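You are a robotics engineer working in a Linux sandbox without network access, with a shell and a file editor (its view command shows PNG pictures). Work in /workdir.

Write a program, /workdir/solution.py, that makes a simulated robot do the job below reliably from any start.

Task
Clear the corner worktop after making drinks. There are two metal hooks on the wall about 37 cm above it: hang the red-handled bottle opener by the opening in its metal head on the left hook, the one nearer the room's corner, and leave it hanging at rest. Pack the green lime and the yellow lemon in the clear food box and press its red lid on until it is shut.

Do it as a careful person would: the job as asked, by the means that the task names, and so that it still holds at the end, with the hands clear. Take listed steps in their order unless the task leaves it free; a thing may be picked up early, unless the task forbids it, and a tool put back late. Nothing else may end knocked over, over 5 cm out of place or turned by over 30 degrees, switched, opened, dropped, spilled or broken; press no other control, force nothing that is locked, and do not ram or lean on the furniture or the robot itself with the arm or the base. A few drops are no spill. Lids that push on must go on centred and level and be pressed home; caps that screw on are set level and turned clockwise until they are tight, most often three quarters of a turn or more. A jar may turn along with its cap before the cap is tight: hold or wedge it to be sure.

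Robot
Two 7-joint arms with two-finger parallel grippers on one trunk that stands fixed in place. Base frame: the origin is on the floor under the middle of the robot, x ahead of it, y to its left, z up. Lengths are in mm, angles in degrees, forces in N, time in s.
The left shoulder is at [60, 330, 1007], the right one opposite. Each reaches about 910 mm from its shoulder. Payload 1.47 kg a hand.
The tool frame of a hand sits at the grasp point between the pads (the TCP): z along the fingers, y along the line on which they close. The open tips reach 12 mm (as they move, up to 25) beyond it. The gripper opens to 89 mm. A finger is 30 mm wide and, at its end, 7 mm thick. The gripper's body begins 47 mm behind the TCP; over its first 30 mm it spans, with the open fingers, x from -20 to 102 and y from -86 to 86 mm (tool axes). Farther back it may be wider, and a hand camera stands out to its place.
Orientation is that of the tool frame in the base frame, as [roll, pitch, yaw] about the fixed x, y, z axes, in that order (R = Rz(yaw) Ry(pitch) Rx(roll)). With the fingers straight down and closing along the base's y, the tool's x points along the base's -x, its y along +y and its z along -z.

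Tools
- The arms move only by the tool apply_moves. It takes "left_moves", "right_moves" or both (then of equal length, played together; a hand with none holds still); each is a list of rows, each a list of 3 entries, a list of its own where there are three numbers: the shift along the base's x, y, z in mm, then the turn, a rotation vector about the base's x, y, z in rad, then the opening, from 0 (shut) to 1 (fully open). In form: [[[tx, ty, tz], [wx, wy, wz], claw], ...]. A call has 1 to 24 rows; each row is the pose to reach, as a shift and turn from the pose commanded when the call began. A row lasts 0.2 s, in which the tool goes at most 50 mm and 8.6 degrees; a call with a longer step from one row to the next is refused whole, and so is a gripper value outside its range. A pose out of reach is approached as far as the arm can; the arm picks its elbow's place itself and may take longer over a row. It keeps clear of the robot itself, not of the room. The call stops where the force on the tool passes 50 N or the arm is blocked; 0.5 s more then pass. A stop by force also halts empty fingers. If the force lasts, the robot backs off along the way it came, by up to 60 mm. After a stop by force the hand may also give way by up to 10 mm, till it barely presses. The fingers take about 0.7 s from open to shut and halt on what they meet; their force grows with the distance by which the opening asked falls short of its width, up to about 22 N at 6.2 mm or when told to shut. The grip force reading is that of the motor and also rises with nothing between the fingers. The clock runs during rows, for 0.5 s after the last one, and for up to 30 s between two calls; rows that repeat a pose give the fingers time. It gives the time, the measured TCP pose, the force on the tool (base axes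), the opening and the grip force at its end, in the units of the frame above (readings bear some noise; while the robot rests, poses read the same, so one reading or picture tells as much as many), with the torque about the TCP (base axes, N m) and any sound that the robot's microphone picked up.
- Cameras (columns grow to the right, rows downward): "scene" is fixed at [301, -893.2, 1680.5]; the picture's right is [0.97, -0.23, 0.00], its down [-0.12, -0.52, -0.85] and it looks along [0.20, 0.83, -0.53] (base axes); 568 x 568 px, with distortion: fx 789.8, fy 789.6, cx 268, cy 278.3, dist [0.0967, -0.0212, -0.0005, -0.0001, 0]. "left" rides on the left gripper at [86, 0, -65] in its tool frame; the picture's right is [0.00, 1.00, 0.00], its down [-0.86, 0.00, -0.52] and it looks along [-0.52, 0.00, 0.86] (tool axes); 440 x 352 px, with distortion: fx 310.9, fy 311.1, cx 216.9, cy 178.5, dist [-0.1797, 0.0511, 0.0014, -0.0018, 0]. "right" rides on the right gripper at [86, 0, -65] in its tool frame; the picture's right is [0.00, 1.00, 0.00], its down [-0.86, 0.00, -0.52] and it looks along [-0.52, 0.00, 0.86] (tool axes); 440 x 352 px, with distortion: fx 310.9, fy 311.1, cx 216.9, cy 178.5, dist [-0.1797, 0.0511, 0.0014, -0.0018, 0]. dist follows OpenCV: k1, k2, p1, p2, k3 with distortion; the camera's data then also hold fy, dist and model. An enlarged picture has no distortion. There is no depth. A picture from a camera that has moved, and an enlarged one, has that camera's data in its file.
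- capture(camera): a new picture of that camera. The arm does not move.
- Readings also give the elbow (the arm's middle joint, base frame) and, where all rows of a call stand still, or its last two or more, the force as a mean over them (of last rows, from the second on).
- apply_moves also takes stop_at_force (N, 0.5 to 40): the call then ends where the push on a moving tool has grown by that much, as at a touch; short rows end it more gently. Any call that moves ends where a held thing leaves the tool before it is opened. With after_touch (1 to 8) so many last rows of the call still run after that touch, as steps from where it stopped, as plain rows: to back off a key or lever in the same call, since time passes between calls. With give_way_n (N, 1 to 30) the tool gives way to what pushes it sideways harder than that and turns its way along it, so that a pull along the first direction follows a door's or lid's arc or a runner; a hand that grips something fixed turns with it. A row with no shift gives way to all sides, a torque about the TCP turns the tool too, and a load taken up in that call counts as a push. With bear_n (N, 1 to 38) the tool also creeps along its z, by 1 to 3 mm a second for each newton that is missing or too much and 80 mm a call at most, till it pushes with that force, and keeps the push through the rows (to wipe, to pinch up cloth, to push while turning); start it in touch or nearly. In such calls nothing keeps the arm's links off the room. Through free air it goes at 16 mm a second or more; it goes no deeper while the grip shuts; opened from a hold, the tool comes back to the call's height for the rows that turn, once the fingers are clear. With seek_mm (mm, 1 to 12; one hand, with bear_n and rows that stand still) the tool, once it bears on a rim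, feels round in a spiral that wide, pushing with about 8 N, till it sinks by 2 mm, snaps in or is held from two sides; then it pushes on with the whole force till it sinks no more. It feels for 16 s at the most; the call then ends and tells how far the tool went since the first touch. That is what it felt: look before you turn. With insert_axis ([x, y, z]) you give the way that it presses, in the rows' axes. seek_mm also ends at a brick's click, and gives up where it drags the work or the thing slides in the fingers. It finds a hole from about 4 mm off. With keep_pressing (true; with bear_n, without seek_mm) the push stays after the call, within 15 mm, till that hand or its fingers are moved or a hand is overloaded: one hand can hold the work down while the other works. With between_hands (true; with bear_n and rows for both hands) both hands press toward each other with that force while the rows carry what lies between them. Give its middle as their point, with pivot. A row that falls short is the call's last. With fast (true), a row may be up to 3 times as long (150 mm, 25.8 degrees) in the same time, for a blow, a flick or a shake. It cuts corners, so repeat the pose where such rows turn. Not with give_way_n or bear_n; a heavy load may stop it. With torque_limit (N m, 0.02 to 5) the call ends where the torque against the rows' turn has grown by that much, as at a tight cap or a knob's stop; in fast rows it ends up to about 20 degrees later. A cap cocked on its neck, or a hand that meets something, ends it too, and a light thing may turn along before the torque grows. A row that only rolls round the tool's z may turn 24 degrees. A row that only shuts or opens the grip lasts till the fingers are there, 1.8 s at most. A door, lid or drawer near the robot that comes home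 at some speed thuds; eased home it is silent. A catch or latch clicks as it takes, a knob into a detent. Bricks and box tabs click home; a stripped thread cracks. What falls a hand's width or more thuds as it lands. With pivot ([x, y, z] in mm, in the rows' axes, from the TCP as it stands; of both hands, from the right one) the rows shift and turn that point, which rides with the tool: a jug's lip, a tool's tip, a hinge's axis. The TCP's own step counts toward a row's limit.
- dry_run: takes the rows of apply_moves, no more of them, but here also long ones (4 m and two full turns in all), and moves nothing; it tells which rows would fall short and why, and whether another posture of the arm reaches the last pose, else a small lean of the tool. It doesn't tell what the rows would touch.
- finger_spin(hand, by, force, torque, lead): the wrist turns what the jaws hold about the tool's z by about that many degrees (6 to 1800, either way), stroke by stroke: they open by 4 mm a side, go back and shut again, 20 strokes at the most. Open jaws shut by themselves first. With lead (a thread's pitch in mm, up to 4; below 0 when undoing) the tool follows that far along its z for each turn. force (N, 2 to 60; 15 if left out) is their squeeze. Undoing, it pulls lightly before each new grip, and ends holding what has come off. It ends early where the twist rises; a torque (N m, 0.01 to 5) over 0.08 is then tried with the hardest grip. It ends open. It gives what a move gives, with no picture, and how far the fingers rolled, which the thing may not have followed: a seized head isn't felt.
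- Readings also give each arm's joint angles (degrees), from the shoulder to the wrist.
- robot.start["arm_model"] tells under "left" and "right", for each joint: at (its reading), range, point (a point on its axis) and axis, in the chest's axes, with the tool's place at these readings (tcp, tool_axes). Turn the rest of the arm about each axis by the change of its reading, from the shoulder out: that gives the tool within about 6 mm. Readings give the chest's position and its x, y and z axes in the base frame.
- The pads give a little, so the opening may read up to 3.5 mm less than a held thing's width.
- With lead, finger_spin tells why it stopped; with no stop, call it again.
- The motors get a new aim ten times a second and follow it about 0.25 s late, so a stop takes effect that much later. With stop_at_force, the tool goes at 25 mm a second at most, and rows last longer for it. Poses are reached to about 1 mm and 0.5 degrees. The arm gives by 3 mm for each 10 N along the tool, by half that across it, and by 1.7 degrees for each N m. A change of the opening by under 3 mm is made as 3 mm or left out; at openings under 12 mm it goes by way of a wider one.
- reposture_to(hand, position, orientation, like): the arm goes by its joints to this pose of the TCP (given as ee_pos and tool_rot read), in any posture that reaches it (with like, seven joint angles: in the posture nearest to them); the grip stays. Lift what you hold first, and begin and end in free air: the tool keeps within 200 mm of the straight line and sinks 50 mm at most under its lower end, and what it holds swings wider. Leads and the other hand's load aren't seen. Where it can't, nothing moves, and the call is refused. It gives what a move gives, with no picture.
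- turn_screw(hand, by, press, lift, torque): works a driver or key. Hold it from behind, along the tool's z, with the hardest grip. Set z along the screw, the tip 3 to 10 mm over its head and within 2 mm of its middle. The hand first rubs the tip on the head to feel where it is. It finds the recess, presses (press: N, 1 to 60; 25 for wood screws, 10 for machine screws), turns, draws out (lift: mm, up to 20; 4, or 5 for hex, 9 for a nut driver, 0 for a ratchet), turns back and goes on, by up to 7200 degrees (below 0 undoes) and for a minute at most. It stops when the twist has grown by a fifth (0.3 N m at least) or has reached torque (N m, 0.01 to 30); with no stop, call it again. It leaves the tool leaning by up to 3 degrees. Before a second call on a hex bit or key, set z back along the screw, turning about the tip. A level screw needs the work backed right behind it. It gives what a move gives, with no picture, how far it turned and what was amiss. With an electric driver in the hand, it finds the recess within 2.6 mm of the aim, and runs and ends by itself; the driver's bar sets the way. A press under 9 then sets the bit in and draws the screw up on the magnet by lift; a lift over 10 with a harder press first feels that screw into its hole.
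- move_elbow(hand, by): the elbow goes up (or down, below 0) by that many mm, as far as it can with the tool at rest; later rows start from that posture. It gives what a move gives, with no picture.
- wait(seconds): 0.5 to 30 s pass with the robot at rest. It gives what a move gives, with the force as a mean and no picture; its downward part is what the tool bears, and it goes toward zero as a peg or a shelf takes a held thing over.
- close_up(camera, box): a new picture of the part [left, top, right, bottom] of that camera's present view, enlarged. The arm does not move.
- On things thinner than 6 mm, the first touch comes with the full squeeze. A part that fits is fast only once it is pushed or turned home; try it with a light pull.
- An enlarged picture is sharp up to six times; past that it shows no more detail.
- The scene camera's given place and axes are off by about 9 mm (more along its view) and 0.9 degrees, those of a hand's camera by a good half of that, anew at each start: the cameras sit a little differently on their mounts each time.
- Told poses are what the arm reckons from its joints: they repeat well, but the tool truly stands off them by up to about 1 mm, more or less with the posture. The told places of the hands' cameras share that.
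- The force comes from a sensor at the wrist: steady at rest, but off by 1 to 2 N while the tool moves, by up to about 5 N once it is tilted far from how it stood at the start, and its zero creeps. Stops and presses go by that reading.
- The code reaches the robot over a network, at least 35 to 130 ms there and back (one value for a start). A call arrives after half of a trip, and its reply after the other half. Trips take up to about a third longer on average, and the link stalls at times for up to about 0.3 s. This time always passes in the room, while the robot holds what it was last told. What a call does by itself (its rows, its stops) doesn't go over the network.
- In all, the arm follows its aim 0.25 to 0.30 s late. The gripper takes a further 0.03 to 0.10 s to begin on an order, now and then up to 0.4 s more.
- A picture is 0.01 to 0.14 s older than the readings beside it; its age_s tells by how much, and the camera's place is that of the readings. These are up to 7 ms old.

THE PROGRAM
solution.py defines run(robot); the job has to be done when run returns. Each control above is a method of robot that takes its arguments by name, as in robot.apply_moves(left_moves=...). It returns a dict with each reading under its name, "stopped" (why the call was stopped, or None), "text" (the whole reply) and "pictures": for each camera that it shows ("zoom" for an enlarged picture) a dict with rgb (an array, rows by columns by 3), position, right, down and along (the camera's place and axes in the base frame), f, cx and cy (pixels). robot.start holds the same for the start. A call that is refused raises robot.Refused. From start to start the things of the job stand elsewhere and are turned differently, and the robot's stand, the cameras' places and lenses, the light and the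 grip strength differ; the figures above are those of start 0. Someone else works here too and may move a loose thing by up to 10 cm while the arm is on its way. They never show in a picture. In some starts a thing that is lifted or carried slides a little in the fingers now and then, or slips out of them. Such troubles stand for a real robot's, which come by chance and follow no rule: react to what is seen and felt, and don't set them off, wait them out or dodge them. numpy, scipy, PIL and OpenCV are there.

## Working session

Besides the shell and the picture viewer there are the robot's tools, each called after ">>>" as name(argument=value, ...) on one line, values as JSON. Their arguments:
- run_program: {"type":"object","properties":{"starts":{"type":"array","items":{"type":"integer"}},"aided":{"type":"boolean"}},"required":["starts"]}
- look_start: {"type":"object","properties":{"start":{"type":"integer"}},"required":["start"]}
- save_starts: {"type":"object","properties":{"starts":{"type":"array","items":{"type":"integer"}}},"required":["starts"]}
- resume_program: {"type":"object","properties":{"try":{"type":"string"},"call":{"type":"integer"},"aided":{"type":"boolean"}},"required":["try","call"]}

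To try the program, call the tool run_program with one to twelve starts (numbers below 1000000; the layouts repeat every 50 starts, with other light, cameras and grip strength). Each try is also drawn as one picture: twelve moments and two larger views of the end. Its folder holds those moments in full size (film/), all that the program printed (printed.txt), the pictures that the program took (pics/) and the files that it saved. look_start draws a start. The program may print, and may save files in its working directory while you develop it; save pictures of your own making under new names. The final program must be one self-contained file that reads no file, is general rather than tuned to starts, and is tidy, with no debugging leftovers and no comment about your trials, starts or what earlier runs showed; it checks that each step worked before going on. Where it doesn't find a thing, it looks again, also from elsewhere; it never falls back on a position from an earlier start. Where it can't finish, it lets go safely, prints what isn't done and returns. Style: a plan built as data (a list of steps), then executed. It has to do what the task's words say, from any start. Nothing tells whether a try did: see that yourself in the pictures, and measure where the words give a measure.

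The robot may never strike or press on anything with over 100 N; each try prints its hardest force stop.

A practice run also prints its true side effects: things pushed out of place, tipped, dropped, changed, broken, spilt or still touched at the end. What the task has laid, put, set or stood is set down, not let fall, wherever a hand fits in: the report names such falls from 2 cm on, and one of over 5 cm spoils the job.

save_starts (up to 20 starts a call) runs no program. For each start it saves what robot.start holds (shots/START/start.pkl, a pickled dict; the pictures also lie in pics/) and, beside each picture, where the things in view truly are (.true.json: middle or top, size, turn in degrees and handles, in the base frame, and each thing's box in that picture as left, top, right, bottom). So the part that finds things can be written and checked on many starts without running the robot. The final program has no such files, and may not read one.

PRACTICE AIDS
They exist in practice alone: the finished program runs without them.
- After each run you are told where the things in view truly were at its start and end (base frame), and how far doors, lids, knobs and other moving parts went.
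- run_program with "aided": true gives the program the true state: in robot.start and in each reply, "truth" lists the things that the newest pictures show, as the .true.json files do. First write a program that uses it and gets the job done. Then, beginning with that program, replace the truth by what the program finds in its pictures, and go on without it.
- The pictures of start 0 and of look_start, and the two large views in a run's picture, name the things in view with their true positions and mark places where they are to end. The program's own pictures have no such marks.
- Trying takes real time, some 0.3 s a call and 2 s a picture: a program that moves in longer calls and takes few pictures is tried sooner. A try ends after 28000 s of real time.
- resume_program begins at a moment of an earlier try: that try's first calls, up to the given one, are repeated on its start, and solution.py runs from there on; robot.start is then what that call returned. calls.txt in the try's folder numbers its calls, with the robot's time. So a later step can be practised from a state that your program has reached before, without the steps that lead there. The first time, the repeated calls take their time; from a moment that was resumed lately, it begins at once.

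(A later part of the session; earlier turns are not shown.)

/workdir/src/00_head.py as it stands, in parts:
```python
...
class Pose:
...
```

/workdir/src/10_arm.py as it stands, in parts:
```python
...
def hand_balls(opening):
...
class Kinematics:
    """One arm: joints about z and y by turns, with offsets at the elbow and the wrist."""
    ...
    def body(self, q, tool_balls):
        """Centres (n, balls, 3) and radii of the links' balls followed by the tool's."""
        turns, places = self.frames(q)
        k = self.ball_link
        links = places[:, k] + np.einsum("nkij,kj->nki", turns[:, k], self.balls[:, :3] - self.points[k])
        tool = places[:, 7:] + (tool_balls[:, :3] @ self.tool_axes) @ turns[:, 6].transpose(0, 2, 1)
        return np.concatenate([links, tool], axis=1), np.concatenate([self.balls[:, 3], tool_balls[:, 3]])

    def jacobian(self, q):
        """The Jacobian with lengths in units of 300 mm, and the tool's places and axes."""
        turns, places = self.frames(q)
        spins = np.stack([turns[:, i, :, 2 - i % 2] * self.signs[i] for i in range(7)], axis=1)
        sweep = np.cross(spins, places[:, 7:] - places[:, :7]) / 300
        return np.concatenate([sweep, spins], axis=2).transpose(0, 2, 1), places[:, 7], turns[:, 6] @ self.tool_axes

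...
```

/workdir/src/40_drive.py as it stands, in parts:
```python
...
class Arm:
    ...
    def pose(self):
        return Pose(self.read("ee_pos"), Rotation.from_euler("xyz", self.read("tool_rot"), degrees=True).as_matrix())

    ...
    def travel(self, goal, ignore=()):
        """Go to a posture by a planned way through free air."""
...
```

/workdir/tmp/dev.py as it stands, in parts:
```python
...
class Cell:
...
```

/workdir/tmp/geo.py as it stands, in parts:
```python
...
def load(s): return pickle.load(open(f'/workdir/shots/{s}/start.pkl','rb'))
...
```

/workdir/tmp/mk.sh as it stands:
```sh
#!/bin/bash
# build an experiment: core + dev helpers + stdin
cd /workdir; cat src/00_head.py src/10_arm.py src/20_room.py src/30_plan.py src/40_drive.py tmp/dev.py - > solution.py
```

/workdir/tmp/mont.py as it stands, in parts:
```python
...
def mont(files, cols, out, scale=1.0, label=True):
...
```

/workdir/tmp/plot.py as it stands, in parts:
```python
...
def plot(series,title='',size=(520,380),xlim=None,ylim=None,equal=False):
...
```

>>> run_program(starts=[18], aided=true)

```text
start 18: the program ran to its end; ended at 135 s after 101 calls; force stops 0; side effects: none; picture: runs/014_start18/film.png
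truly, at the start (base frame, mm): bottle opener middle [518.0, 436.0, 812.0], turned -162.0 degrees; left corner hook top [803.0, 208.0, 1172.0], turned -90.0 degrees; lime middle [370.0, 373.0, 823.0], turned 5.0 degrees; food box middle [386.0, 63.0, 830.0], turned 173.0 degrees; lemon middle [671.0, 39.0, 828.0], turned -2.0 degrees
truly, at the end (base frame, mm): bottle opener middle [518.0, 436.0, 812.0], turned -162.0 degrees; left corner hook top [803.0, 208.0, 1172.0], turned -90.0 degrees; lime middle [370.0, 373.0, 823.0], turned 5.0 degrees; food box middle [386.0, 63.0, 830.0], turned 173.0 degrees; lemon middle [671.0, 39.0, 828.0], turned -2.0 degrees; lid middle [459.0, -80.0, 813.0], turned 0.0 degrees

  ! reposture_to 111.6 None {'stops so far': 2}
solution.py:480: UserWarning: Gimbal lock detected. Setting third angle to zero since it is not possible to uniquely determine all angles.
  missed = next((q for q in stops if not self.hop(q)), None)
  ! reposture_to 112.6 None {'stops so far': 2}
left t 112.6 cost 0.42 [ 781.7  301.7 1000.1] [ 42.   60.1 -56.6 108.    4.2 -58.2  44. ]
  ! apply_moves 115.4 stopped in row 11 (left hand): the force on the tool changed by as much as was asked; the commanded pose now lies on the row's line, as far along as the tool got {'stops so far': 2}
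 glide left [797.8 301.6 999.4] F [-0.2  0.4 -0.4] dq  ag 0.39
  TOUCH [797.8 301.6 999.4] tip [822.8 301.6 999.4] [-0.2  0.4 -0.4]
  ! apply_moves 117.0 None {'stops so far': 2}
 glide left [ 782.8  302.3 1000.3] F [-0.1  0.2 -0.4] dq [-0.2 -0.   0.2 -0.3  0.1  0.1 -0.4] ag 0.40
  hop dev 11 [ 45.3  56.6 -57.3 109.2   4.  -57.8  44.3] [ 1.6  1.9 -2.9  0.2 -0.1  0.3  3.2]
  ! reposture_to 118.5 None {'stops so far': 2}
  ! reposture_to 119.7 None {'stops so far': 2}
  ! reposture_to 121.2 None {'stops so far': 2}
  ! reposture_to 122.6 None {'stops so far': 2}
left t 122.6 cost 0.48 [ 667.6  461.4 1008.8] [ 70.4  61.8 -86.5 119.6   6.4  15.   64.7]
  ! apply_moves 125.3 stopped in row 11 (left hand): the force on the tool changed by as much as was asked; the commanded pose now lies on the row's line, as far along as the tool got {'stops so far': 2}
 glide left [ 675.9  474.2 1000.9] F [-0.4 -0.1 -0.4] dq  ag 0.43
  TOUCH [ 675.9  474.2 1000.9] tip [687.7 493.9 991.1] [-0.4 -0.1 -0.4]
  ! apply_moves 126.2 None {'stops so far': 2}
 glide left [ 666.4  461.5 1007.7] F [-0.7  0.1 -0.4] dq [ 0.2 -0.3 -0.   0.4 -0.1 -0.3 -0.4] ag 0.43
  ! reposture_to 127.8 None {'stops so far': 2}
  ! reposture_to 128.9 None {'stops so far': 2}
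  ! reposture_to 129.9 None {'stops so far': 2}
  ! reposture_to 130.8 None {'stops so far': 2}
left t 130.8 cost 0.31 [577.3 251.6 845. ] [ 58.9  30.9 -56.  112.7  32.2  53.4  76.6]
  ! apply_moves 134.0 stopped in row 13 (left hand): the force on the tool changed by as much as was asked; the commanded pose now lies on the row's line, as far along as the tool got {'stops so far': 2}
 glide left [577.  252.1 824.9] F [-0.3  0.4  0.7] dq  ag 0.35
  TOUCH [577.  252.1 824.9] tip [577.  252.1 799.9] [-0.3  0.4  0.7]
  ! apply_moves 134.8 None {'stops so far': 2}
 glide left [577.2 252.4 845.5] F [-0.1 -0.4 -0.2] dq [-0.3  0.1  0.2 -0.3 -0.2  0.4  0.1] ag 0.35
```

```bash
cd /workdir && grep -v 'stops so far' runs/014_start18/printed.txt | cut -c1-250 | head -70; grep -i stopped runs/014_start18/printed.txt | head; cat > tmp/sh.py <<'E'
import sys,pickle,re,cv2,numpy as np
sys.path.insert(0,'/workdir/tmp'); from mont import mont
run,pat,cols,sc=sys.argv[1],sys.argv[2],int(sys.argv[3]),float(sys.argv[4]); g=float(sys.argv[5]) if len(sys.argv)>5 else 1
st,LOG=pickle.load(open(f'/workdir/runs/{run}/log.pkl','rb')); ims=[]
for tag,pic,rep,_ in LOG:
    if re.match(pat,tag):
        im=np.ascontiguousarray(pic['rgb'][...,::-1]); im=(255*(im/255.)**g).astype(np.uint8); cv2.putText(im,tag,(3,12),0,0.45,(0,255,255)); ims.append(im)
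mont(ims,cols,'/workdir/tmp/m1.png',sc)
E
python3 tmp/sh.py 014_start18 lidz 3 1.3 0.8
```

```text
{'bottle opener': {'name': 'bottle opener', 'centre': [518.0, 436.0, 812.0], 'size': [140.0, 41.0, 23.0], 'yaw': -162.0, 'tilt': 0, 'foot_top_z': [800.0, 823.0], 'handles': [[548.0, 445.0, 811.0]]}, 'left corner hook': {'name': 'left corner hook', 't
right t 3.1 cost 0.36 [ 478.5 -115.   942.5] [  30.9    8.   -18.2  114.4   34.2   71.9 -122.3]
right t 6.9 cost 0.31 [391.3 -60.3 929.1] [  37.    -5.1   12.2  131.   -26.    57.4 -139.8]
right t 12.9 cost 0.45 [ 459.4 -160.1  922.6] [ 17.8  -6.8  -3.5 134.9  27.6  49.9  87.4]
NO POSE [ 458.6 -283.5  822.8]
right t 20.5 cost 0.53 [311.9 -60.6 885.2] [ 21.  -12.9  49.8 150.4 -53.8  53.  -89.7]
right t 25.4 cost 0.44 [ 495.  -107.6  941.8] [ -2.2   2.5  23.6 120.5  17.6  54.4  -2.7]
left t 37.1 cost 0.38 [ 703.   208.3 1212.1] [  39.5    0.9  -28.5  104.1  -29.7   19.2 -145.5]
left t 43.1 cost 0.48 [ 718.2  264.5 1206.8] [ 30.2   3.6 -29.  100.3  60.2  28.8  78.3]
NO POSE [ 741.8  344.8 1132.1]
  hop dev 9 [ 38.    8.6 -26.9 104.6  66.4  -9.3  -6.3] [-1.1 -0.5  0.9  1.3 -5.5 -0.3  5.3]
  hop dev 206 [  53.5   27.3  -25.4   99.7   67.   -48.1 -132. ] [ 36.5  35.6 -72.4  18.5 -73.3  32.  109.3]
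SETBACK the left arm finds no free way
left t 50.9 cost 0.22 [ 704.   165.7 1172.3] [ 90.   62.9 -97.8 118.2  -6.2 -16.1 -22.6]
  hop dev 34 [ 94.   18.6 -90.4 116.6  -5.2 -12.3  24. ] [ -0.5  -0.8   4.6  -0.4  20.4   0.  -19.3]
left t 53.4 cost 0.35 [ 704.4  207.9 1213.9] [ 93.5  17.8 -85.8 116.2  15.2 -12.3   4.7]
  hop dev 249 [ 79.6  32.9 -75.1 118.4  17.7 -36.6 -72.6] [ 70.9 -67.6 -32.8 -11.   18.6 -26.9 -77.5]
  hop dev 14 [ 126.4   -8.   -92.6  110.3   36.4  -64.2 -152. ] [ 0.5  2.8 -2.6  0.6  0.6  1.6  2.7]
left t 64.5 cost 0.49 [ 704.6  209.  1128.8] [  66.1   49.3  -65.7  120.7   19.9  -60.9 -147.9]
  hop dev 13 [  66.9   25.1  -55.1  112.3   27.8   38.2 -144. ] [-3.6 -2.3  4.4  0.5 -4.2 -1.1  2.9]
left t 70.8 cost 0.48 [420.5  82.5 959.8] [  63.3   12.   -45.   108.2   30.5   87.1 -141. ]
left t 74.2 cost 0.30 [336.   42.9 955. ] [  62.    -7.7   -7.   127.2  -18.2   68.8 -142.1]
left t 78.4 cost 0.22 [366.4  13.  954.7] [ 51.7  -5.9   1.9 127.2 -19.9  58.6  -1.6]
left t 82.5 cost 0.26 [387.  108.5 957.8] [ 47.6 -16.1 -15.  135.4   1.   57.5 123.6]
left t 86.2 cost 0.23 [517.6 395.7 942.7] [ 52.9   2.8 -48.3 122.5 -32.8  62.6 112. ]
left t 91.8 cost 0.56 [455.9 401.8 927.5] [-28.4 -23.2  26.9 152.8 -31.1  31.8 151.9]
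left t 95.4 cost 0.21 [478.1 358.5 915.6] [-26.5 -20.1  31.7 154.4 -67.2  26.1  52.6]
NO POSE [517.3 545.8 892. ]
  hop dev 314 [  6.   43.5  -3.1 107.    4.3 -60.4  90. ] [ 56.  -56.7 -49.5  18.5 -14.3  69.1 -58.2]
SETBACK the left arm was stopped on its way: stopped (left hand): the arm was blocked (forearm on something outside); the commanded pose is now the measured one
  hop dev 154 [ 58.9  17.4 -56.3 115.8  10.9 -30.9  36.4] [ 12.4 -31.9  -3.5   7.7 -14.9  34.1 -11.5]
SETBACK the left arm was stopped on its way: stopped (left hand): the arm was blocked; the commanded pose is now the measured one
  hop dev 10 [ 47.4  50.1 -60.2 111.5   1.1 -49.8  41.2] [-1.4 -1.9  2.8  0.2  0.6 -0.2 -2.9]
  hop dev 12 [ 46.   53.3 -59.9 110.7   1.6 -52.4  42.2] [-1.6 -2.4  3.6  0.2  0.9  0.2 -4. ]
solution.py:480: UserWarning: Gimbal lock detected. Setting third angle to zero since it is not possible to uniquely determine all angles.
  missed = next((q for q in stops if not self.hop(q)), None)
left t 112.6 cost 0.42 [ 781.7  301.7 1000.1] [ 42.   60.1 -56.6 108.    4.2 -58.2  44. ]
 glide left [797.8 301.6 999.4] F [-0.2  0.4 -0.4] dq  ag 0.39
  TOUCH [797.8 301.6 999.4] tip [822.8 301.6 999.4] [-0.2  0.4 -0.4]
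 glide left [ 782.8  302.3 1000.3] F [-0.1  0.2 -0.4] dq [-0.2 -0.   0.2 -0.3  0.1  0.1 -0.4] ag 0.40
  hop dev 11 [ 45.3  56.6 -57.3 109.2   4.  -57.8  44.3] [ 1.6  1.9 -2.9  0.2 -0.1  0.3  3.2]
left t 122.6 cost 0.48 [ 667.6  461.4 1008.8] [ 70.4  61.8 -86.5 119.6   6.4  15.   64.7]
 glide left [ 675.9  474.2 1000.9] F [-0.4 -0.1 -0.4] dq  ag 0.43
  TOUCH [ 675.9  474.2 1000.9] tip [687.7 493.9 991.1] [-0.4 -0.1 -0.4]
 glide left [ 666.4  461.5 1007.7] F [-0.7  0.1 -0.4] dq [ 0.2 -0.3 -0.   0.4 -0.1 -0.3 -0.4] ag 0.43
left t 130.8 cost 0.31 [577.3 251.6 845. ] [ 58.9  30.9 -56.  112.7  32.2  53.4  76.6]
 glide left [577.  252.1 824.9] F [-0.3  0.4  0.7] dq  ag 0.35
  TOUCH [577.  252.1 824.9] tip [577.  252.1 799.9] [-0.3  0.4  0.7]
 glide left [577.2 252.4 845.5] F [-0.1 -0.4 -0.2] dq [-0.3  0.1  0.2 -0.3 -0.2  0.4  0.1] ag 0.35
  ! reposture_to 105.6 stopped (left hand): the arm was blocked (forearm on something outside); the commanded pose is now the measured one {'the left forearm leant on something, up to 70 N': '', 'stops so far': 1}
SETBACK the left arm was stopped on its way: stopped (left hand): the arm was blocked (forearm on something outside); the commanded pose is now the measured one
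  ! reposture_to 107.2 stopped (left hand): the arm was blocked; the commanded pose is now the measured one {'the left forearm leant on something, up to 19 N': '', 'stops so far': 2}
SETBACK the left arm was stopped on its way: stopped (left hand): the arm was blocked; the commanded pose is now the measured one
  ! apply_moves 115.4 stopped in row 11 (left hand): the force on the tool changed by as much as was asked; the commanded pose now lies on the row's line, as far along as the tool got {'stops so far': 2}
  ! apply_moves 125.3 stopped in row 11 (left hand): the force on the tool changed by as much as was asked; the commanded pose now lies on the row's line, as far along as the tool got {'stops so far': 2}
  ! apply_moves 134.0 stopped in row 13 (left hand): the force on the tool changed by as much as was asked; the commanded pose now lies on the row's line, as far along as the tool got {'stops so far': 2}
```

View /workdir/tmp/m1.png

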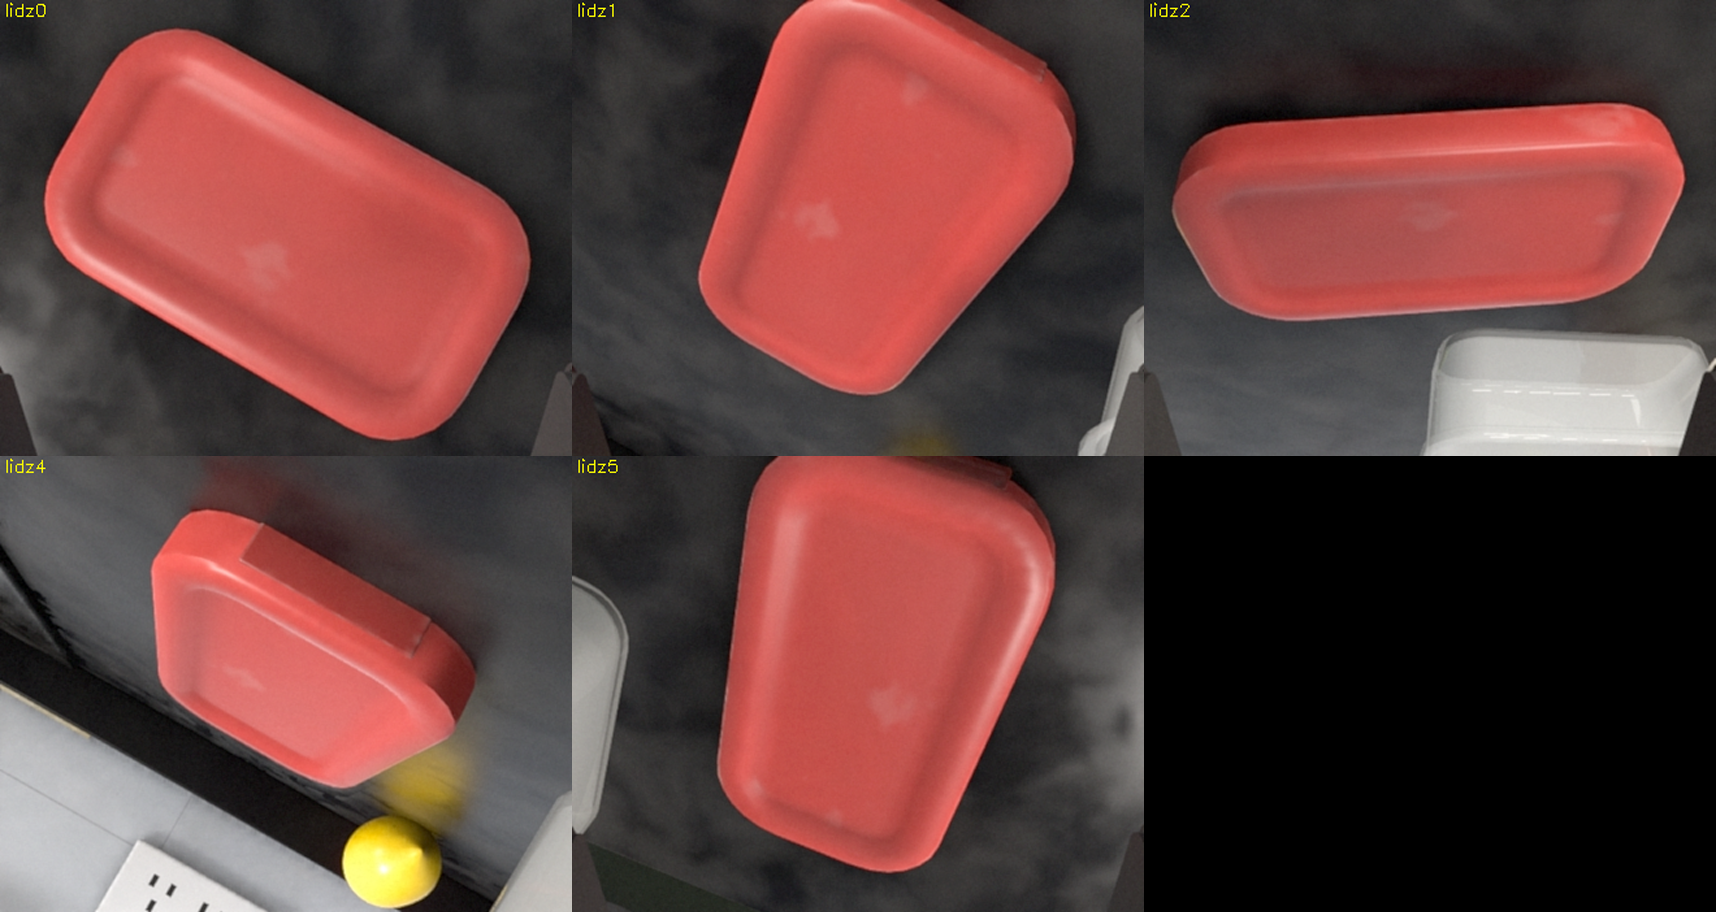

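```bash
cd /workdir/tmp && cat > t7.py <<'E'
from t1 import *
from plot import plot; from mont import mont
np.set_printoptions(precision=2,suppress=True,linewidth=190)
D=pickle.load(open('../runs/013_start7/hops.pkl','rb')); K=Kinematics(geo.load(7),'right')
print(K.points,K.signs,K.shoulder); print(geo.load(7)['arm_model']['right'])
qc=(K.low+K.high)/2; A=[]
for q0,q,g,t,st in D:
    if g is not None and st: continue
    J=K.jacobian(q[None])[0][0].copy(); J[:3]*=0.3
    e=999 if g is None else np.linalg.norm(np.diff(K.body(np.array([q,g]),hand_balls(88))[0],axis=0)[0],axis=1)[9:].max()
    leak=np.linalg.solve(J@J.T+0.05**2*np.eye(6),J@(q-qc))
    A.append((min(e,60),np.linalg.norm(leak[:3]),np.linalg.norm(leak[3:]),np.linalg.norm(q-qc),np.abs(q-q0).max(),np.linalg.norm(K.pose(q).p-K.pose(q0).p),K.pose(q).p[2]-K.pose(q0).p[2]))
A=np.array(A); mont([plot([(A[:,i],A[:,0])],n) for i,n in enumerate(('','leak p','leak r','|q-qc|','dq max','dist','dz')) if i],3,'m1.png')
E
python3 t7.py; grep -n reposture ../runs/014_start18/calls.txt | sed -n 18,36p | cut -c1-330
```

```text
[[   0.      0.      0.  ]
 [   0.      0.      0.  ]
 [   0.02   -0.    293.02]
 [  52.47   -0.    292.96]
 [ -25.1     0.    635.48]
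 [ -25.1     0.    635.48]
 [-101.16    0.    732.46]
 [-101.2     0.    882.26]] [1. 1. 1. 1. 1. 1. 1.] [  60.  -330.  1006.9]
{'at': [37.85, -8.76, 5.45, 70.8, 0.92, 117.93, -136.32], 'range': [[-175.0, 175.0], [-116.0, 118.0], [-175.0, 175.0], [-3.0, 181.0], [-175.0, 175.0], [-95.0, 178.0], [-175.0, 175.0]], 'point': [[60.0, -330.0, 0.0], [60.0, -330.0, 0.0], [24.8, -357.4, 289.6], [62.5, -321.8, 297.5], [254.2, -136.9, 526.4], [254.2, -136.9, 526.4], [309.2, -84.4, 429.4]], 'axis': [[0.0, 0.0, 1.0], [-0.6136, 0.7896, 0.0], [-0.1203, -0.0935, 0.9883], [-0.685, 0.7284, -0.0145], [0.639, 0.6102, 0.4683], [-0.6906, 0.7233, -0.0002], [0.0001, -0.0002, -1.0]], 'slides': [False, False, False, False, False, False, False], 'tcp': [309.2, -84.5, 279.6], 'tool_axes': [[-1.0, 0.0001, -0.0001], [0.0001, 1.0, -0.0002], [0.0001, -0.0002, -1.0]]}
28:28 35.3 s reposture_to
29:29 37.1 s reposture_to
32:32 43.1 s reposture_to
35:35 46.8 s reposture_to
36:36 49.5 s reposture_to
37:37 50.9 s reposture_to
40:40 53.4 s reposture_to
43:43 58.0 s reposture_to
44:44 59.2 s reposture_to
45:45 60.5 s reposture_to
46:46 61.9 s reposture_to
47:47 63.3 s reposture_to
48:48 64.5 s reposture_to
51:51 67.1 s reposture_to
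52:52 68.9 s reposture_to
53:53 70.8 s reposture_to
56:56 72.9 s reposture_to
57:57 74.2 s reposture_to
60:60 78.4 s reposture_to
```

View /workdir/tmp/m1.png

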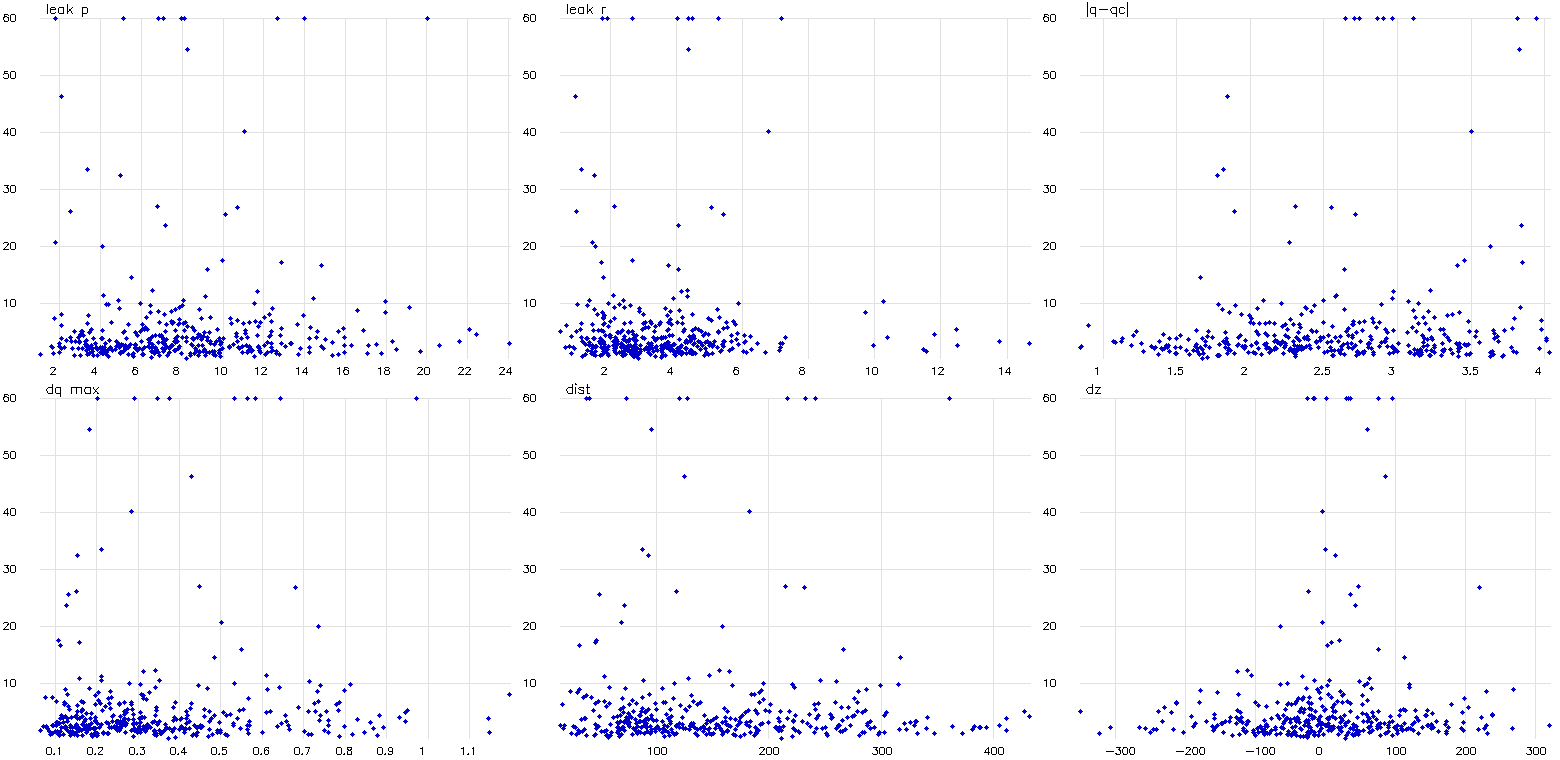

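```bash
cd /workdir && tmp/mk.sh <<'E'
def run(robot):
    room=Pose(np.array([877+50,452,800.])); c=Cell(robot,room); L,R=c.arms['left'],c.arms['right']
    np.set_printoptions(precision=0)
    base=np.radians([-70,10,0,80,0,70,0.]); R.travel(base)
    def hop(q):
        goal=R.kin.pose(q); t0=c.readings['t']; q0=R.q
        try:
            rep=robot.reposture_to(hand='right',position=goal.p.tolist(),orientation=Rotation.from_matrix(goal.R).as_euler('xyz',degrees=True).tolist(),like=np.degrees(q).tolist()); c.readings.update(rep)
            d=np.degrees(R.q-q); print('  want',np.degrees(q),'dev',d,'BAD' if np.abs(d).max()>10 else '',rep['stopped'] or '', '%.1f'%(rep['t']-t0))
            if np.abs(d).max()>10: print('     ',rep['text'][:300].replace('\n',' | ')) if not hop.seen else 0; hop.seen=True
            return np.abs(d).max()<=10
        except robot.Refused as e: print('  want',np.degrees(q),'REFUSED',e)
    hop.seen=False
    for G in ([-140,32.9,75.1,118.4,-17.7,-36.6,72.6],[-110,27.3,25.4,99.7,-67,-48.1,132],[-81,-59,58,102,-70,16,87],[-41,-54,51,132,-80,66,113],[-29,56,-69,87,-43,129,77],[-100,60,-53,54,-98,91,147]):
        G=np.radians(G); print('GOAL',np.degrees(G)); hop(base)
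        for f in (0.4,0.6,0.7,0.8,0.85,0.9,0.95,1,1.05,1.1):
            q=base+f*(G-base)
            if not hop(q): hop(q)
E
```

```text
(no output)
```

>>> run_program(starts=[7], aided=true)

```text
start 7: the program ran to its end; ended at 102 s after 78 calls; force stops 0; side effects: none; picture: runs/015_start7/film.png
truly, at the start (base frame, mm): bottle opener middle [848.0, 226.0, 812.0], turned -63.0 degrees; left corner hook top [903.0, 158.0, 1172.0], turned -90.0 degrees; lime middle [657.0, 216.0, 823.0], turned 96.0 degrees; food box middle [485.0, 17.0, 830.0], turned 4.0 degrees; lemon middle [765.0, -81.0, 828.0], turned 178.0 degrees; light switch middle [505.0, 440.0, 1236.0], turned to 6.0 degrees (shut -6.0, open 6.0)
truly, at the end (base frame, mm): bottle opener middle [848.0, 226.0, 812.0], turned -63.0 degrees; left corner hook top [903.0, 158.0, 1172.0], turned -90.0 degrees; lime middle [657.0, 216.0, 823.0], turned 96.0 degrees; food box middle [485.0, 17.0, 830.0], turned 4.0 degrees; lemon middle [765.0, -81.0, 828.0], turned 178.0 degrees; light switch middle [505.0, 440.0, 1236.0], turned to 6.0 degrees (shut -6.0, open 6.0)
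truly, parts that move: light switch turns from -6 (shut) to 6 (open) degrees: 6 at the start, 6 to 6 on the way, 6 at the end; left hob knob turns from 0 (shut) to 160 (open) degrees: 0 at the start, 0 to 0 on the way, 0 at the end
11.  2.] BAD  0.8
  want [-41. -54.  51. 132. -80.  66. 113.] dev [15. 13. -5. -0. -9. 16.  1.] BAD  0.9
  want [-41. -54.  51. 132. -80.  66. 113.] dev [15. 13. -5. -0. -9. 16.  1.] BAD  0.8
  want [-40. -57.  54. 135. -84.  66. 119.] dev [12. 12. -3. -0. -8. 14.  1.] BAD  0.9
  want [-40. -57.  54. 135. -84.  66. 119.] dev [12. 12. -3. -0. -8. 14.  1.] BAD  0.8
  want [-38. -60.  56. 137. -88.  66. 124.] dev [ 8.  9. -1. -0. -5. 11. -0.] BAD  1.0
  want [-38. -60.  56. 137. -88.  66. 124.] dev [ 8. 10. -1. -0. -5. 11. -0.] BAD  0.8
GOAL [-29.  56. -69.  87. -43. 129.  77.]
  want [-70.  10.   0.  80.   0.  70.   0.] dev [-1.  0.  1.  0.  0. -0.  0.]   4.0
  want [-54.  28. -28.  83. -17.  94.  31.] dev [-1. -0.  1.  0. -0.  0.  0.]   1.4
  want [-45.  38. -41.  84. -26. 105.  46.] dev [ 0.  0. -1.  0.  0. -0. -0.]   1.9
  want [-41.  42. -48.  85. -30. 111.  54.] dev [ 0.  0. -0. -0.  0.  0. -1.]   1.0
  want [-37.  47. -55.  86. -34. 117.  62.] dev [ 0.  0. -1.  0.  0. -0. -0.]   1.2
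  want [-35.  49. -59.  86. -37. 120.  65.] dev [ 0. -0.  0.  0. -0. -0.  0.]   0.8
  want [-33.  51. -62.  86. -39. 123.  69.] dev [-1. -0.  1. -0. -0.  0.  0.]   0.9
  want [-31.  54. -66.  87. -41. 126.  73.] dev [-0. -1.  1.  0. -1.  0.  1.]   0.9
  want [-29.  56. -69.  87. -43. 129.  77.] dev [-0. -0.  0. -0. -0.  0.  0.]   0.9
  want [-27.  58. -72.  87. -45. 132.  81.] dev [-0. -0.  1. -0. -0.  0.  1.]   0.9
  want [-25.  61. -76.  88. -47. 135.  85.] dev [ 0.  0. -0.  0.  0. -0. -0.]   0.9
GOAL [-100.   60.  -53.   54.  -98.   91.  147.]
  want [-70.  10.   0.  80.   0.  70.   0.] dev [ 1.  0. -2. -0.  0.  0. -0.]   3.0
  want [-82.  30. -21.  70. -39.  78.  59.] dev [-0. -0.  0.  0. -0. -0.  0.]   2.0
  want [-88.  40. -32.  64. -59.  83.  88.] dev [ 1.  1. -2. -0.  2. -0. -0.]   2.1
  want [-91.  45. -37.  62. -69.  85. 103.] dev [ 1.  1. -2. -0.  2. -0. -0.]   1.1
  want [-94.  50. -42.  59. -78.  87. 118.] dev [-0. -0.  0.  0. -0.  0. -0.]   1.9
  want [-96.  52. -45.  58. -83.  88. 125.] dev [ 0.  0. -1.  0.  0. -0.  0.]   1.0
  want [-97.  55. -48.  57. -88.  89. 132.] dev [-0. -1.  2.  0. -2.  1.  0.]   0.9
  want [-98.  57. -50.  55. -93.  90. 140.] dev [-0.  0.  1. -1. -0.  0. -0.]   1.0
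  want [-100.   60.  -53.   54.  -98.   91.  147.] dev [-0.  0.  0. -0.  0. -0. -0.]   0.9
  want [-102.   62.  -56.   53. -103.   92.  154.] dev [ 0.  0. -1. -0.  1. -0. -0.]   1.0
  want [-103.   65.  -58.   51. -108.   93.  162.] dev [ 0.  1. -1. -0.  1. -1.  0.]   0.9
```

```bash
cd /workdir && cut -c1-220 runs/015_start7/printed.txt
```

```text
GOAL [-140.   33.   75.  118.  -18.  -37.   73.]
  want [-70.  10.   0.  80.   0.  70.   0.] dev [ 1.  0. -1. -0.  0.  0.  0.]   1.6
  want [-98.  19.  30.  95.  -7.  27.  29.] dev [ 3. -1. -4.  0.  3. -0. -2.]   1.7
  want [-112.   24.   45.  103.  -11.    6.   44.] dev [ 1. -0. -1.  0.  3.  0. -2.]   1.2
  want [-119.   26.   53.  107.  -12.   -5.   51.] dev [-0. -0.  0.  0.  2.  0. -2.]   1.0
  want [-126.   28.   60.  111.  -14.  -15.   58.] dev [-1.  1.  3.  0.  6. -0. -6.]   1.0
  want [-129.   29.   64.  113.  -15.  -21.   62.] dev [ 0. -0. -0.  0.  1.  0. -0.]   1.0
  want [-133.   31.   68.  115.  -16.  -26.   65.] dev [-1.  0.  1.  0.  1.  0. -1.]   1.0
  want [-136.   32.   71.  116.  -17.  -31.   69.] dev [-0.  0.  1.  0.  2.  0. -2.]   0.9
  want [-140.   33.   75.  118.  -18.  -37.   73.] dev [-0.  0.  0.  0. -0.  0.  0.]   0.9
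  want [-143.   34.   79.  120.  -19.  -42.   76.] dev [-0.  0.  0. -0. -0.  0. -0.]   1.0
  want [-147.   35.   83.  122.  -19.  -47.   80.] dev [-0.  0.  1.  0.  1.  0. -1.]   0.9
GOAL [-110.   27.   25.  100.  -67.  -48.  132.]
  want [-70.  10.   0.  80.   0.  70.   0.] REFUSED it found no way there; nothing moved
  want [-86.  17.  10.  88. -27.  23.  53.] dev [ 0. -0. -0.  0.  1. -0. -1.]   2.4
  want [-94.  20.  15.  92. -40.  -1.  79.] dev [ 1. -0. -1.  0.  2.  0. -1.]   1.3
  want [-98.  22.  18.  94. -47. -13.  92.] dev [  0.  -1.   2.   2.  12.  -0. -12.] BAD  1.1
      t: 24.8 | left_ee_pos: [330.2, 210.4, 1274.2] | left_tool_rot: [180.0, 0.0, 180.0] | left_force: [-0.1, -0.1, 0.1] | left_ft_torque: [0.02, -0.02, 0.0] | left_width: 88.8 | left_gripper_force: 0.1 | left_joint angl
  want [-98.  22.  18.  94. -47. -13.  92.] dev [  0.  -1.   2.   2.  12.  -0. -12.] BAD  1.0
  want [-102.   24.   20.   96.  -54.  -24.  106.] dev [-1.  0.  2. -0. -1.  0. -0.]   1.2
  want [-104.   25.   22.   97.  -57.  -30.  112.] dev [-0. -0.  0. -0. -1.  0.  0.]   1.1
  want [-106.   26.   23.   98.  -60.  -36.  119.] dev [-1.  0.  1.  0.  1.  0. -1.]   1.0
  want [-108.   26.   24.   99.  -64.  -42.  125.] dev [ 1. -0. -1. -0. -0. -0.  1.]   0.9
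  want [-110.   27.   25.  100.  -67.  -48.  132.] dev [ 1. -0. -1.  0.  0. -0.  0.]   0.9
  want [-112.   28.   27.  101.  -70.  -54.  139.] dev [ 1. -0. -1. -0.  0. -0.  0.]   1.0
  want [-114.   29.   28.  102.  -74.  -60.  145.] dev [ 1. -1. -2.  1.  1. -0. -0.]   0.9
GOAL [-81. -59.  58. 102. -70.  16.  87.]
  want [-70.  10.   0.  80.   0.  70.   0.] dev [-1. -0.  1.  0. -0. -0.  0.]   3.7
  want [-74. -18.  23.  89. -28.  48.  35.] dev [ 3.  1. -2. -1. -1.  1.  1.]   1.6
  want [-77. -31.  35.  93. -42.  38.  52.] dev [ 1.  1. -0. -0. -1.  0.  0.]   2.0
  want [-78. -38.  41.  95. -49.  32.  61.] dev [-0. -0.  0.  0.  0. -0. -0.]   1.1
  want [-79. -45.  46.  98. -56.  27.  70.] dev [-0. -0. -0.  0.  0. -0.  0.]   1.1
  want [-79. -49.  49.  99. -60.  24.  74.] dev [-1. -1. -0.  0.  1. -1. -1.]   1.7
  want [-80. -52.  52. 100. -63.  21.  78.] dev [ 1.  1.  0. -0. -1.  1.  0.]   0.9
  want [-80. -56.  55. 101. -66.  19.  83.] dev [-0. -0. -0.  0. -0. -0.  1.]   1.1
  want [-81. -59.  58. 102. -70.  16.  87.] dev [ 52.  48.  -5.   0. -45.  49.  -3.] BAD  1.8
  want [-81. -59.  58. 102. -70.  16.  87.] dev [ 52.  48.  -4.   0. -45.  49.  -3.] BAD  0.8
  want [-82. -62.  61. 103. -74.  13.  91.] dev [ 54.  57.  -4.   2. -46.  54.  -7.] BAD  0.9
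  want [-82. -62.  61. 103. -74.  13.  91.] dev [ 54.  56.  -4.   2. -46.  54.  -7.] BAD  0.8
  want [-82. -66.  64. 104. -77.  11.  96.] dev [ 56.  66.  -4.   3. -47.  60. -13.] BAD  0.9
  want [-82. -66.  64. 104. -77.  11.  96.] dev [ 56.  66.  -4.   3. -47.  60. -13.] BAD  0.9
GOAL [-41. -54.  51. 132. -80.  66. 113.]
  want [-70.  10.   0.  80.   0.  70.   0.] dev [ 0.  0. -0.  0.  0. -0.  0.]   4.0
  want [-58. -16.  20. 101. -32.  68.  45.] dev [-0.  0.  0. -0. -0.  0.  0.]   1.7
  want [-53. -28.  31. 111. -48.  68.  68.] dev [ 1.  0. -0.  0. -1.  0.  0.]   1.4
  want [-50. -35.  36. 116. -56.  67.  79.] dev [ 0.  0.  0. -0. -0.  0.  0.]   1.9
  want [-47. -41.  41. 122. -64.  67.  90.] dev [ 1.  0. -0.  0. -0.  0.  0.]   1.2
  want [-45. -44.  43. 124. -68.  67.  96.] dev [ 0.  0. -0. -0. -0.  0.  0.]   0.9
  want [-44. -48.  46. 127. -72.  66. 102.] dev [ 0.  0. -0.  0. -1.  1.  0.]   1.1
  want [-42. -51.  48. 129. -76.  66. 107.] dev [12.  9. -4. -0. -7. 11.  2.] BAD  1.1
  want [-42. -51.  48. 129. -76.  66. 107.] dev [12.  9. -4. -0. -7. 11.  2.] BAD  0.8
  want [-41. -54.  51. 132. -80.  66. 113.] dev [15. 13. -5. -0. -9. 16.  1.] BAD  0.9
  want [-41. -54.  51. 132. -80.  66. 113.] dev [15. 13. -5. -0. -9. 16.  1.] BAD  0.8
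  want [-40. -57.  54. 135. -84.  66. 119.] dev [12. 12. -3. -0. -8. 14.  1.] BAD  0.9
  want [-40. -57.  54. 135. -84.  66. 119.] dev [12. 12. -3. -0. -8. 14.  1.] BAD  0.8
  want [-38. -60.  56. 137. -88.  66. 124.] dev [ 8.  9. -1. -0. -5. 11. -0.] BAD  1.0
  want [-38. -60.  56. 137. -88.  66. 124.] dev [ 8. 10. -1. -0. -5. 11. -0.] BAD  0.8
GOAL [-29.  56. -69.  87. -43. 129.  77.]
  want [-70.  10.   0.  80.   0.  70.   0.] dev [-1.  0.  1.  0.  0. -0.  0.]   4.0
  want [-54.  28. -28.  83. -17.  94.  31.] dev [-1. -0.  1.  0. -0.  0.  0.]   1.4
  want [-45.  38. -41.  84. -26. 105.  46.] dev [ 0.  0. -1.  0.  0. -0. -0.]   1.9
  want [-41.  42. -48.  85. -30. 111.  54.] dev [ 0.  0. -0. -0.  0.  0. -1.]   1.0
  want [-37.  47. -55.  86. -34. 117.  62.] dev [ 0.  0. -1.  0.  0. -0. -0.]   1.2
  want [-35.  49. -59.  86. -37. 120.  65.] dev [ 0. -0.  0.  0. -0. -0.  0.]   0.8
  want [-33.  51. -62.  86. -39. 123.  69.] dev [-1. -0.  1. -0. -0.  0.  0.]   0.9
  want [-31.  54. -66.  87. -41. 126.  73.] dev [-0. -1.  1.  0. -1.  0.  1.]   0.9
  want [-29.  56. -69.  87. -43. 129.  77.] dev [-0. -0.  0. -0. -0.  0.  0.]   0.9
  want [-27.  58. -72.  87. -45. 132.  81.] dev [-0. -0.  1. -0. -0.  0.  1.]   0.9
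  want [-25.  61. -76.  88. -47. 135.  85.] dev [ 0.  0. -0.  0.  0. -0. -0.]   0.9
GOAL [-100.   60.  -53.   54.  -98.   91.  147.]
  want [-70.  10.   0.  80.   0.  70.   0.] dev [ 1.  0. -2. -0.  0.  0. -0.]   3.0
  want [-82.  30. -21.  70. -39.  78.  59.] dev [-0. -0.  0.  0. -0. -0.  0.]   2.0
  want [-88.  40. -32.  64. -59.  83.  88.] dev [ 1.  1. -2. -0.  2. -0. -0.]   2.1
  want [-91.  45. -37.  62. -69.  85. 103.] dev [ 1.  1. -2. -0.  2. -0. -0.]   1.1
  want [-94.  50. -42.  59. -78.  87. 118.] dev [-0. -0.  0.  0. -0.  0. -0.]   1.9
  want [-96.  52. -45.  58. -83.  88. 125.] dev [ 0.  0. -1.  0.  0. -0.  0.]   1.0
  want [-97.  55. -48.  57. -88.  89. 132.] dev [-0. -1.  2.  0. -2.  1.  0.]   0.9
  want [-98.  57. -50.  55. -93.  90. 140.] dev [-0.  0.  1. -1. -0.  0. -0.]   1.0
  want [-100.   60.  -53.   54.  -98.   91.  147.] dev [-0.  0.  0. -0.  0. -0. -0.]   0.9
  want [-102.   62.  -56.   53. -103.   92.  154.] dev [ 0.  0. -1. -0.  1. -0. -0.]   1.0
  want [-103.   65.  -58.   51. -108.   93.  162.] dev [ 0.  1. -1. -0.  1. -1.  0.]   0.9
```

```bash
cd /workdir/tmp && cat > t8.py <<'E'
from t1 import *
np.set_printoptions(precision=0,suppress=True,linewidth=190)
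D=pickle.load(open('../runs/013_start7/hops.pkl','rb')); K=Kinematics(geo.load(7),'right'); A=[]
for q0,q,g,t,st in D:
    if g is not None and st: continue
    e=999 if g is None else np.linalg.norm(np.diff(K.body(np.array([q,g]),hand_balls(88))[0],axis=0)[0],axis=1)[9:].max()
    A.append((e,q,np.degrees(np.abs(q-q0).max())))
for e,q in ((0,[-80,-56,55,101,-66,19,83]),(200,[-81,-59,58,102,-70,16,87]),(0,[-44,-48,46,127,-72,66,102]),(60,[-42,-51,48,129,-76,66,107])): A.append((e,np.radians(q),4))
out=[]
for e,q,dq in A:
    c,r=K.body(q[None],hand_balls(88)); c=c[0]; d=np.hypot(c[:,0]+110,c[:,1])-r; k=d.argmin()
    out.append((d[k],e,dq,k,c[k],np.degrees(q)))
for o in sorted(out,key=lambda o:o[0]):
    if o[0]<150 or o[1]>25: print('%4.0f e %3.0f dq %2.0f k %d'%o[:4],o[4],o[5])
E
python3 t8.py
```

```text
  88 e   3 dq 16 k 14 [ -52. -120. 1334.] [-102.  -39.  -39.   89.   -3.   72.   54.]
  89 e  20 dq 42 k 14 [-111. -134. 1281.] [-92. -24. -84. 110. -32. 129. 135.]
  96 e   5 dq 10 k 10 [  -2. -101. 1187.] [ -63.  -54.   78.  144. -113.   96.  110.]
  98 e   2 dq  4 k 13 [-189. -119. 1213.] [-56. -46. -84.  55.  15. 103.  12.]
 102 e   5 dq 20 k 12 [ -81. -144. 1252.] [-82. -43. -37.  88.   8. 129. 124.]
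 102 e   5 dq 20 k 10 [  -7. -114. 1200.] [ -61.  -54.   58.  144. -114.  111.  120.]
 107 e  26 dq  8 k 10 [  17.  -96. 1185.] [-69. -58.  59. 101. -50.  12.  95.]
 107 e  11 dq 20 k 11 [ -41. -136. 1224.] [-88. -43. -30.  99.  17.  70.  50.]
 107 e   1 dq 30 k 10 [   1. -115. 1204.] [-62. -52.  67.  96. -12.   4.  94.]
 108 e  91 dq 33 k 10 [ -79. -157. 1205.] [-41. -54.  51. 132. -80.  66. 113.]
 108 e   1 dq 12 k 16 [  15.  -90. 1347.] [-55. -50.  41.  81. -20.  17.  53.]
 114 e   8 dq  4 k 10 [   0. -124. 1213.] [ -65.  -54.   39.  132. -115.   89.   92.]
 116 e   6 dq 24 k 10 [  20. -106. 1199.] [ -67.  -50.   83.  144. -114.   90.  121.]
 117 e  60 dq  4 k 10 [ -67. -164. 1218.] [-42. -51.  48. 129. -76.  66. 107.]
 121 e   2 dq 12 k 14 [-114. -166. 1347.] [-78. -40. -31.  76.  21. 140. 125.]
 121 e  11 dq 12 k 11 [-157. -159. 1145.] [-50. -48. -86.  58.  -4. 123.  21.]
 121 e   3 dq  6 k 10 [  11. -124. 1216.] [-65. -51.  54. 116. -10.  -1.  63.]
 122 e   4 dq 10 k 11 [-105. -167. 1211.] [-69. -48. -28.  91.  21. 114. 144.]
 123 e  11 dq 12 k 10 [  31. -103. 1197.] [-71. -54.  64. 102. -39.  10.  83.]
 123 e   3 dq 11 k 16 [  -9. -136. 1376.] [-50. -46.  29.  76. -16.  30.  58.]
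 125 e  12 dq 20 k 10 [  22. -117. 1211.] [ -72.  -54.   38.  132. -114.   84.   89.]
 126 e   8 dq 18 k 11 [ -43. -157. 1241.] [ -75.  -54.   21.  132. -120.   87.  100.]
 126 e   0 dq  4 k 10 [ -53. -169. 1230.] [-44. -48.  46. 127. -72.  66. 102.]
 129 e  12 dq 18 k 10 [  29. -115. 1211.] [-68. -47.  82. 119. -42.  -9. 100.]
 130 e   3 dq 15 k 10 [   7. -139. 1229.] [ -67.  -50.   30.  130. -114.   88.  115.]
 131 e   1 dq 11 k 10 [   9. -138. 1229.] [-64. -48.  50. 121. -10.   4.  69.]
 131 e  24 dq  7 k 10 [  32. -115. 1210.] [ -72.  -53.   52.  130. -114.  119.  130.]
 132 e 999 dq 20 k 10 [ -96. -184. 1214.] [ -34.  -53.   41.  121. -105.   76.  113.]
 134 e   5 dq 32 k 10 [  12. -140. 1231.] [ -69.  -50.   26.  114. -114.   85.  109.]
 134 e   2 dq 19 k 10 [ -87. -185. 1221.] [-33. -50.  51. 123. -27. -12.  79.]
 134 e   7 dq  9 k 10 [  37. -114. 1210.] [-72. -51.  63. 108. -49. -10.  90.]
 136 e   4 dq 23 k 11 [ -73. -177. 1240.] [-77. -37. -35.  89.   6. 102. 146.]
 136 e   7 dq  7 k 10 [  51.  -98. 1193.] [-76. -54.  70. 113. -50.  -7.  86.]
 137 e   1 dq 22 k 10 [ -20. -166. 1242.] [-54. -45.  39. 109. -29.  13.  32.]
 137 e   4 dq  9 k 10 [  18. -139. 1231.] [ -62.  -41.   87.  142. -101.  115.   96.]
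 137 e   2 dq 24 k 10 [   5. -150. 1237.] [-59. -44.  59. 125. -21.  10.  81.]
 137 e   3 dq 30 k 10 [ -12. -162. 1242.] [-58. -46.  34. 108. -51.  10.  36.]
 138 e  54 dq 10 k 10 [  49. -104. 1200.] [ -76.  -54.   58.  133. -104.  111.  135.]
 139 e   4 dq 42 k 10 [ -19. -168. 1244.] [-49. -41.  64. 144. -95. 110. 108.]
 139 e   2 dq 17 k 15 [-214. -153. 1287.] [-43. -45. -80.  36.  29. 140.  26.]
 140 e   1 dq 48 k 10 [  14. -147. 1237.] [-67. -47.  34. 142. -93. 146.  44.]
 140 e   2 dq 10 k 11 [ -81. -183. 1239.] [-74. -40. -25.  87.  29. 104. 147.]
 140 e 999 dq 17 k 16 [-234. -139. 1267.] [-42. -54. -81.  36.  41. 133.  17.]
 141 e   3 dq  6 k 14 [-225. -147. 1264.] [-43. -42. -87.  39.  23. 131.  30.]
 142 e  27 dq 39 k 10 [  55. -103. 1199.] [-77. -54.  61. 116. -36.  -7.  65.]
 146 e 200 dq  4 k 10 [  66.  -89. 1181.] [-81. -59.  58. 102. -70.  16.  87.]
 146 e   3 dq 11 k 10 [  39. -130. 1226.] [-71. -47.  58.  99. -71.  18.  97.]
 146 e 243 dq 12 k 10 [  67.  -89. 1181.] [-81. -59.  58. 102. -70.  16.  87.]
 147 e   8 dq 18 k 11 [  -1. -158. 1256.] [-96. -44.   1.  83.  29.  56.  26.]
 147 e   3 dq 19 k 10 [  69.  -86. 1178.] [-81. -59.  61. 102. -29.  -0.  90.]
 147 e  27 dq 26 k 11 [-181. -179. 1127.] [-43. -52. -90.  62.  10. 104.  -3.]
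 147 e   0 dq  4 k 10 [  63. -100. 1195.] [-80. -56.  55. 101. -66.  19.  83.]
 150 e 188 dq 32 k 10 [  57. -113. 1211.] [-77. -51.  62. 128. -67. 103.  26.]
 186 e 999 dq 31 k 10 [  -3. -213. 1273.] [ -40.  -28.   74.  144. -114.  125.  130.]
 274 e 999 dq 56 k 4 [  80. -261. 1007.] [-16.  24. -35.  44.  70. 144.  91.]
 289 e 155 dq 21 k 4 [  95. -267. 1007.] [-29.  56. -69.  87. -43. 129.  77.]
 309 e  32 dq  9 k 6 [  92. -298. 1122.] [-50.  -2.  41.  36. -31.  58.  45.]
 317 e  46 dq 25 k 6 [  96. -303. 1122.] [-58.  -1.  45.  30. -17.  44.  45.]
 317 e 999 dq 37 k 0 [  60. -330.  807.] [-100.   60.  -53.   54.  -98.   91.  147.]
 317 e  40 dq 16 k 0 [  60. -330.  807.] [ -67.   38.  -90.   91. -103.   47.  126.]
 317 e  33 dq 12 k 0 [  60. -330.  807.] [-57.   1.  39.  34. -31.  53.  44.]
 317 e  26 dq  9 k 0 [  60. -330.  807.] [-53.   3.  53.  36. -34.  55.  45.]
```

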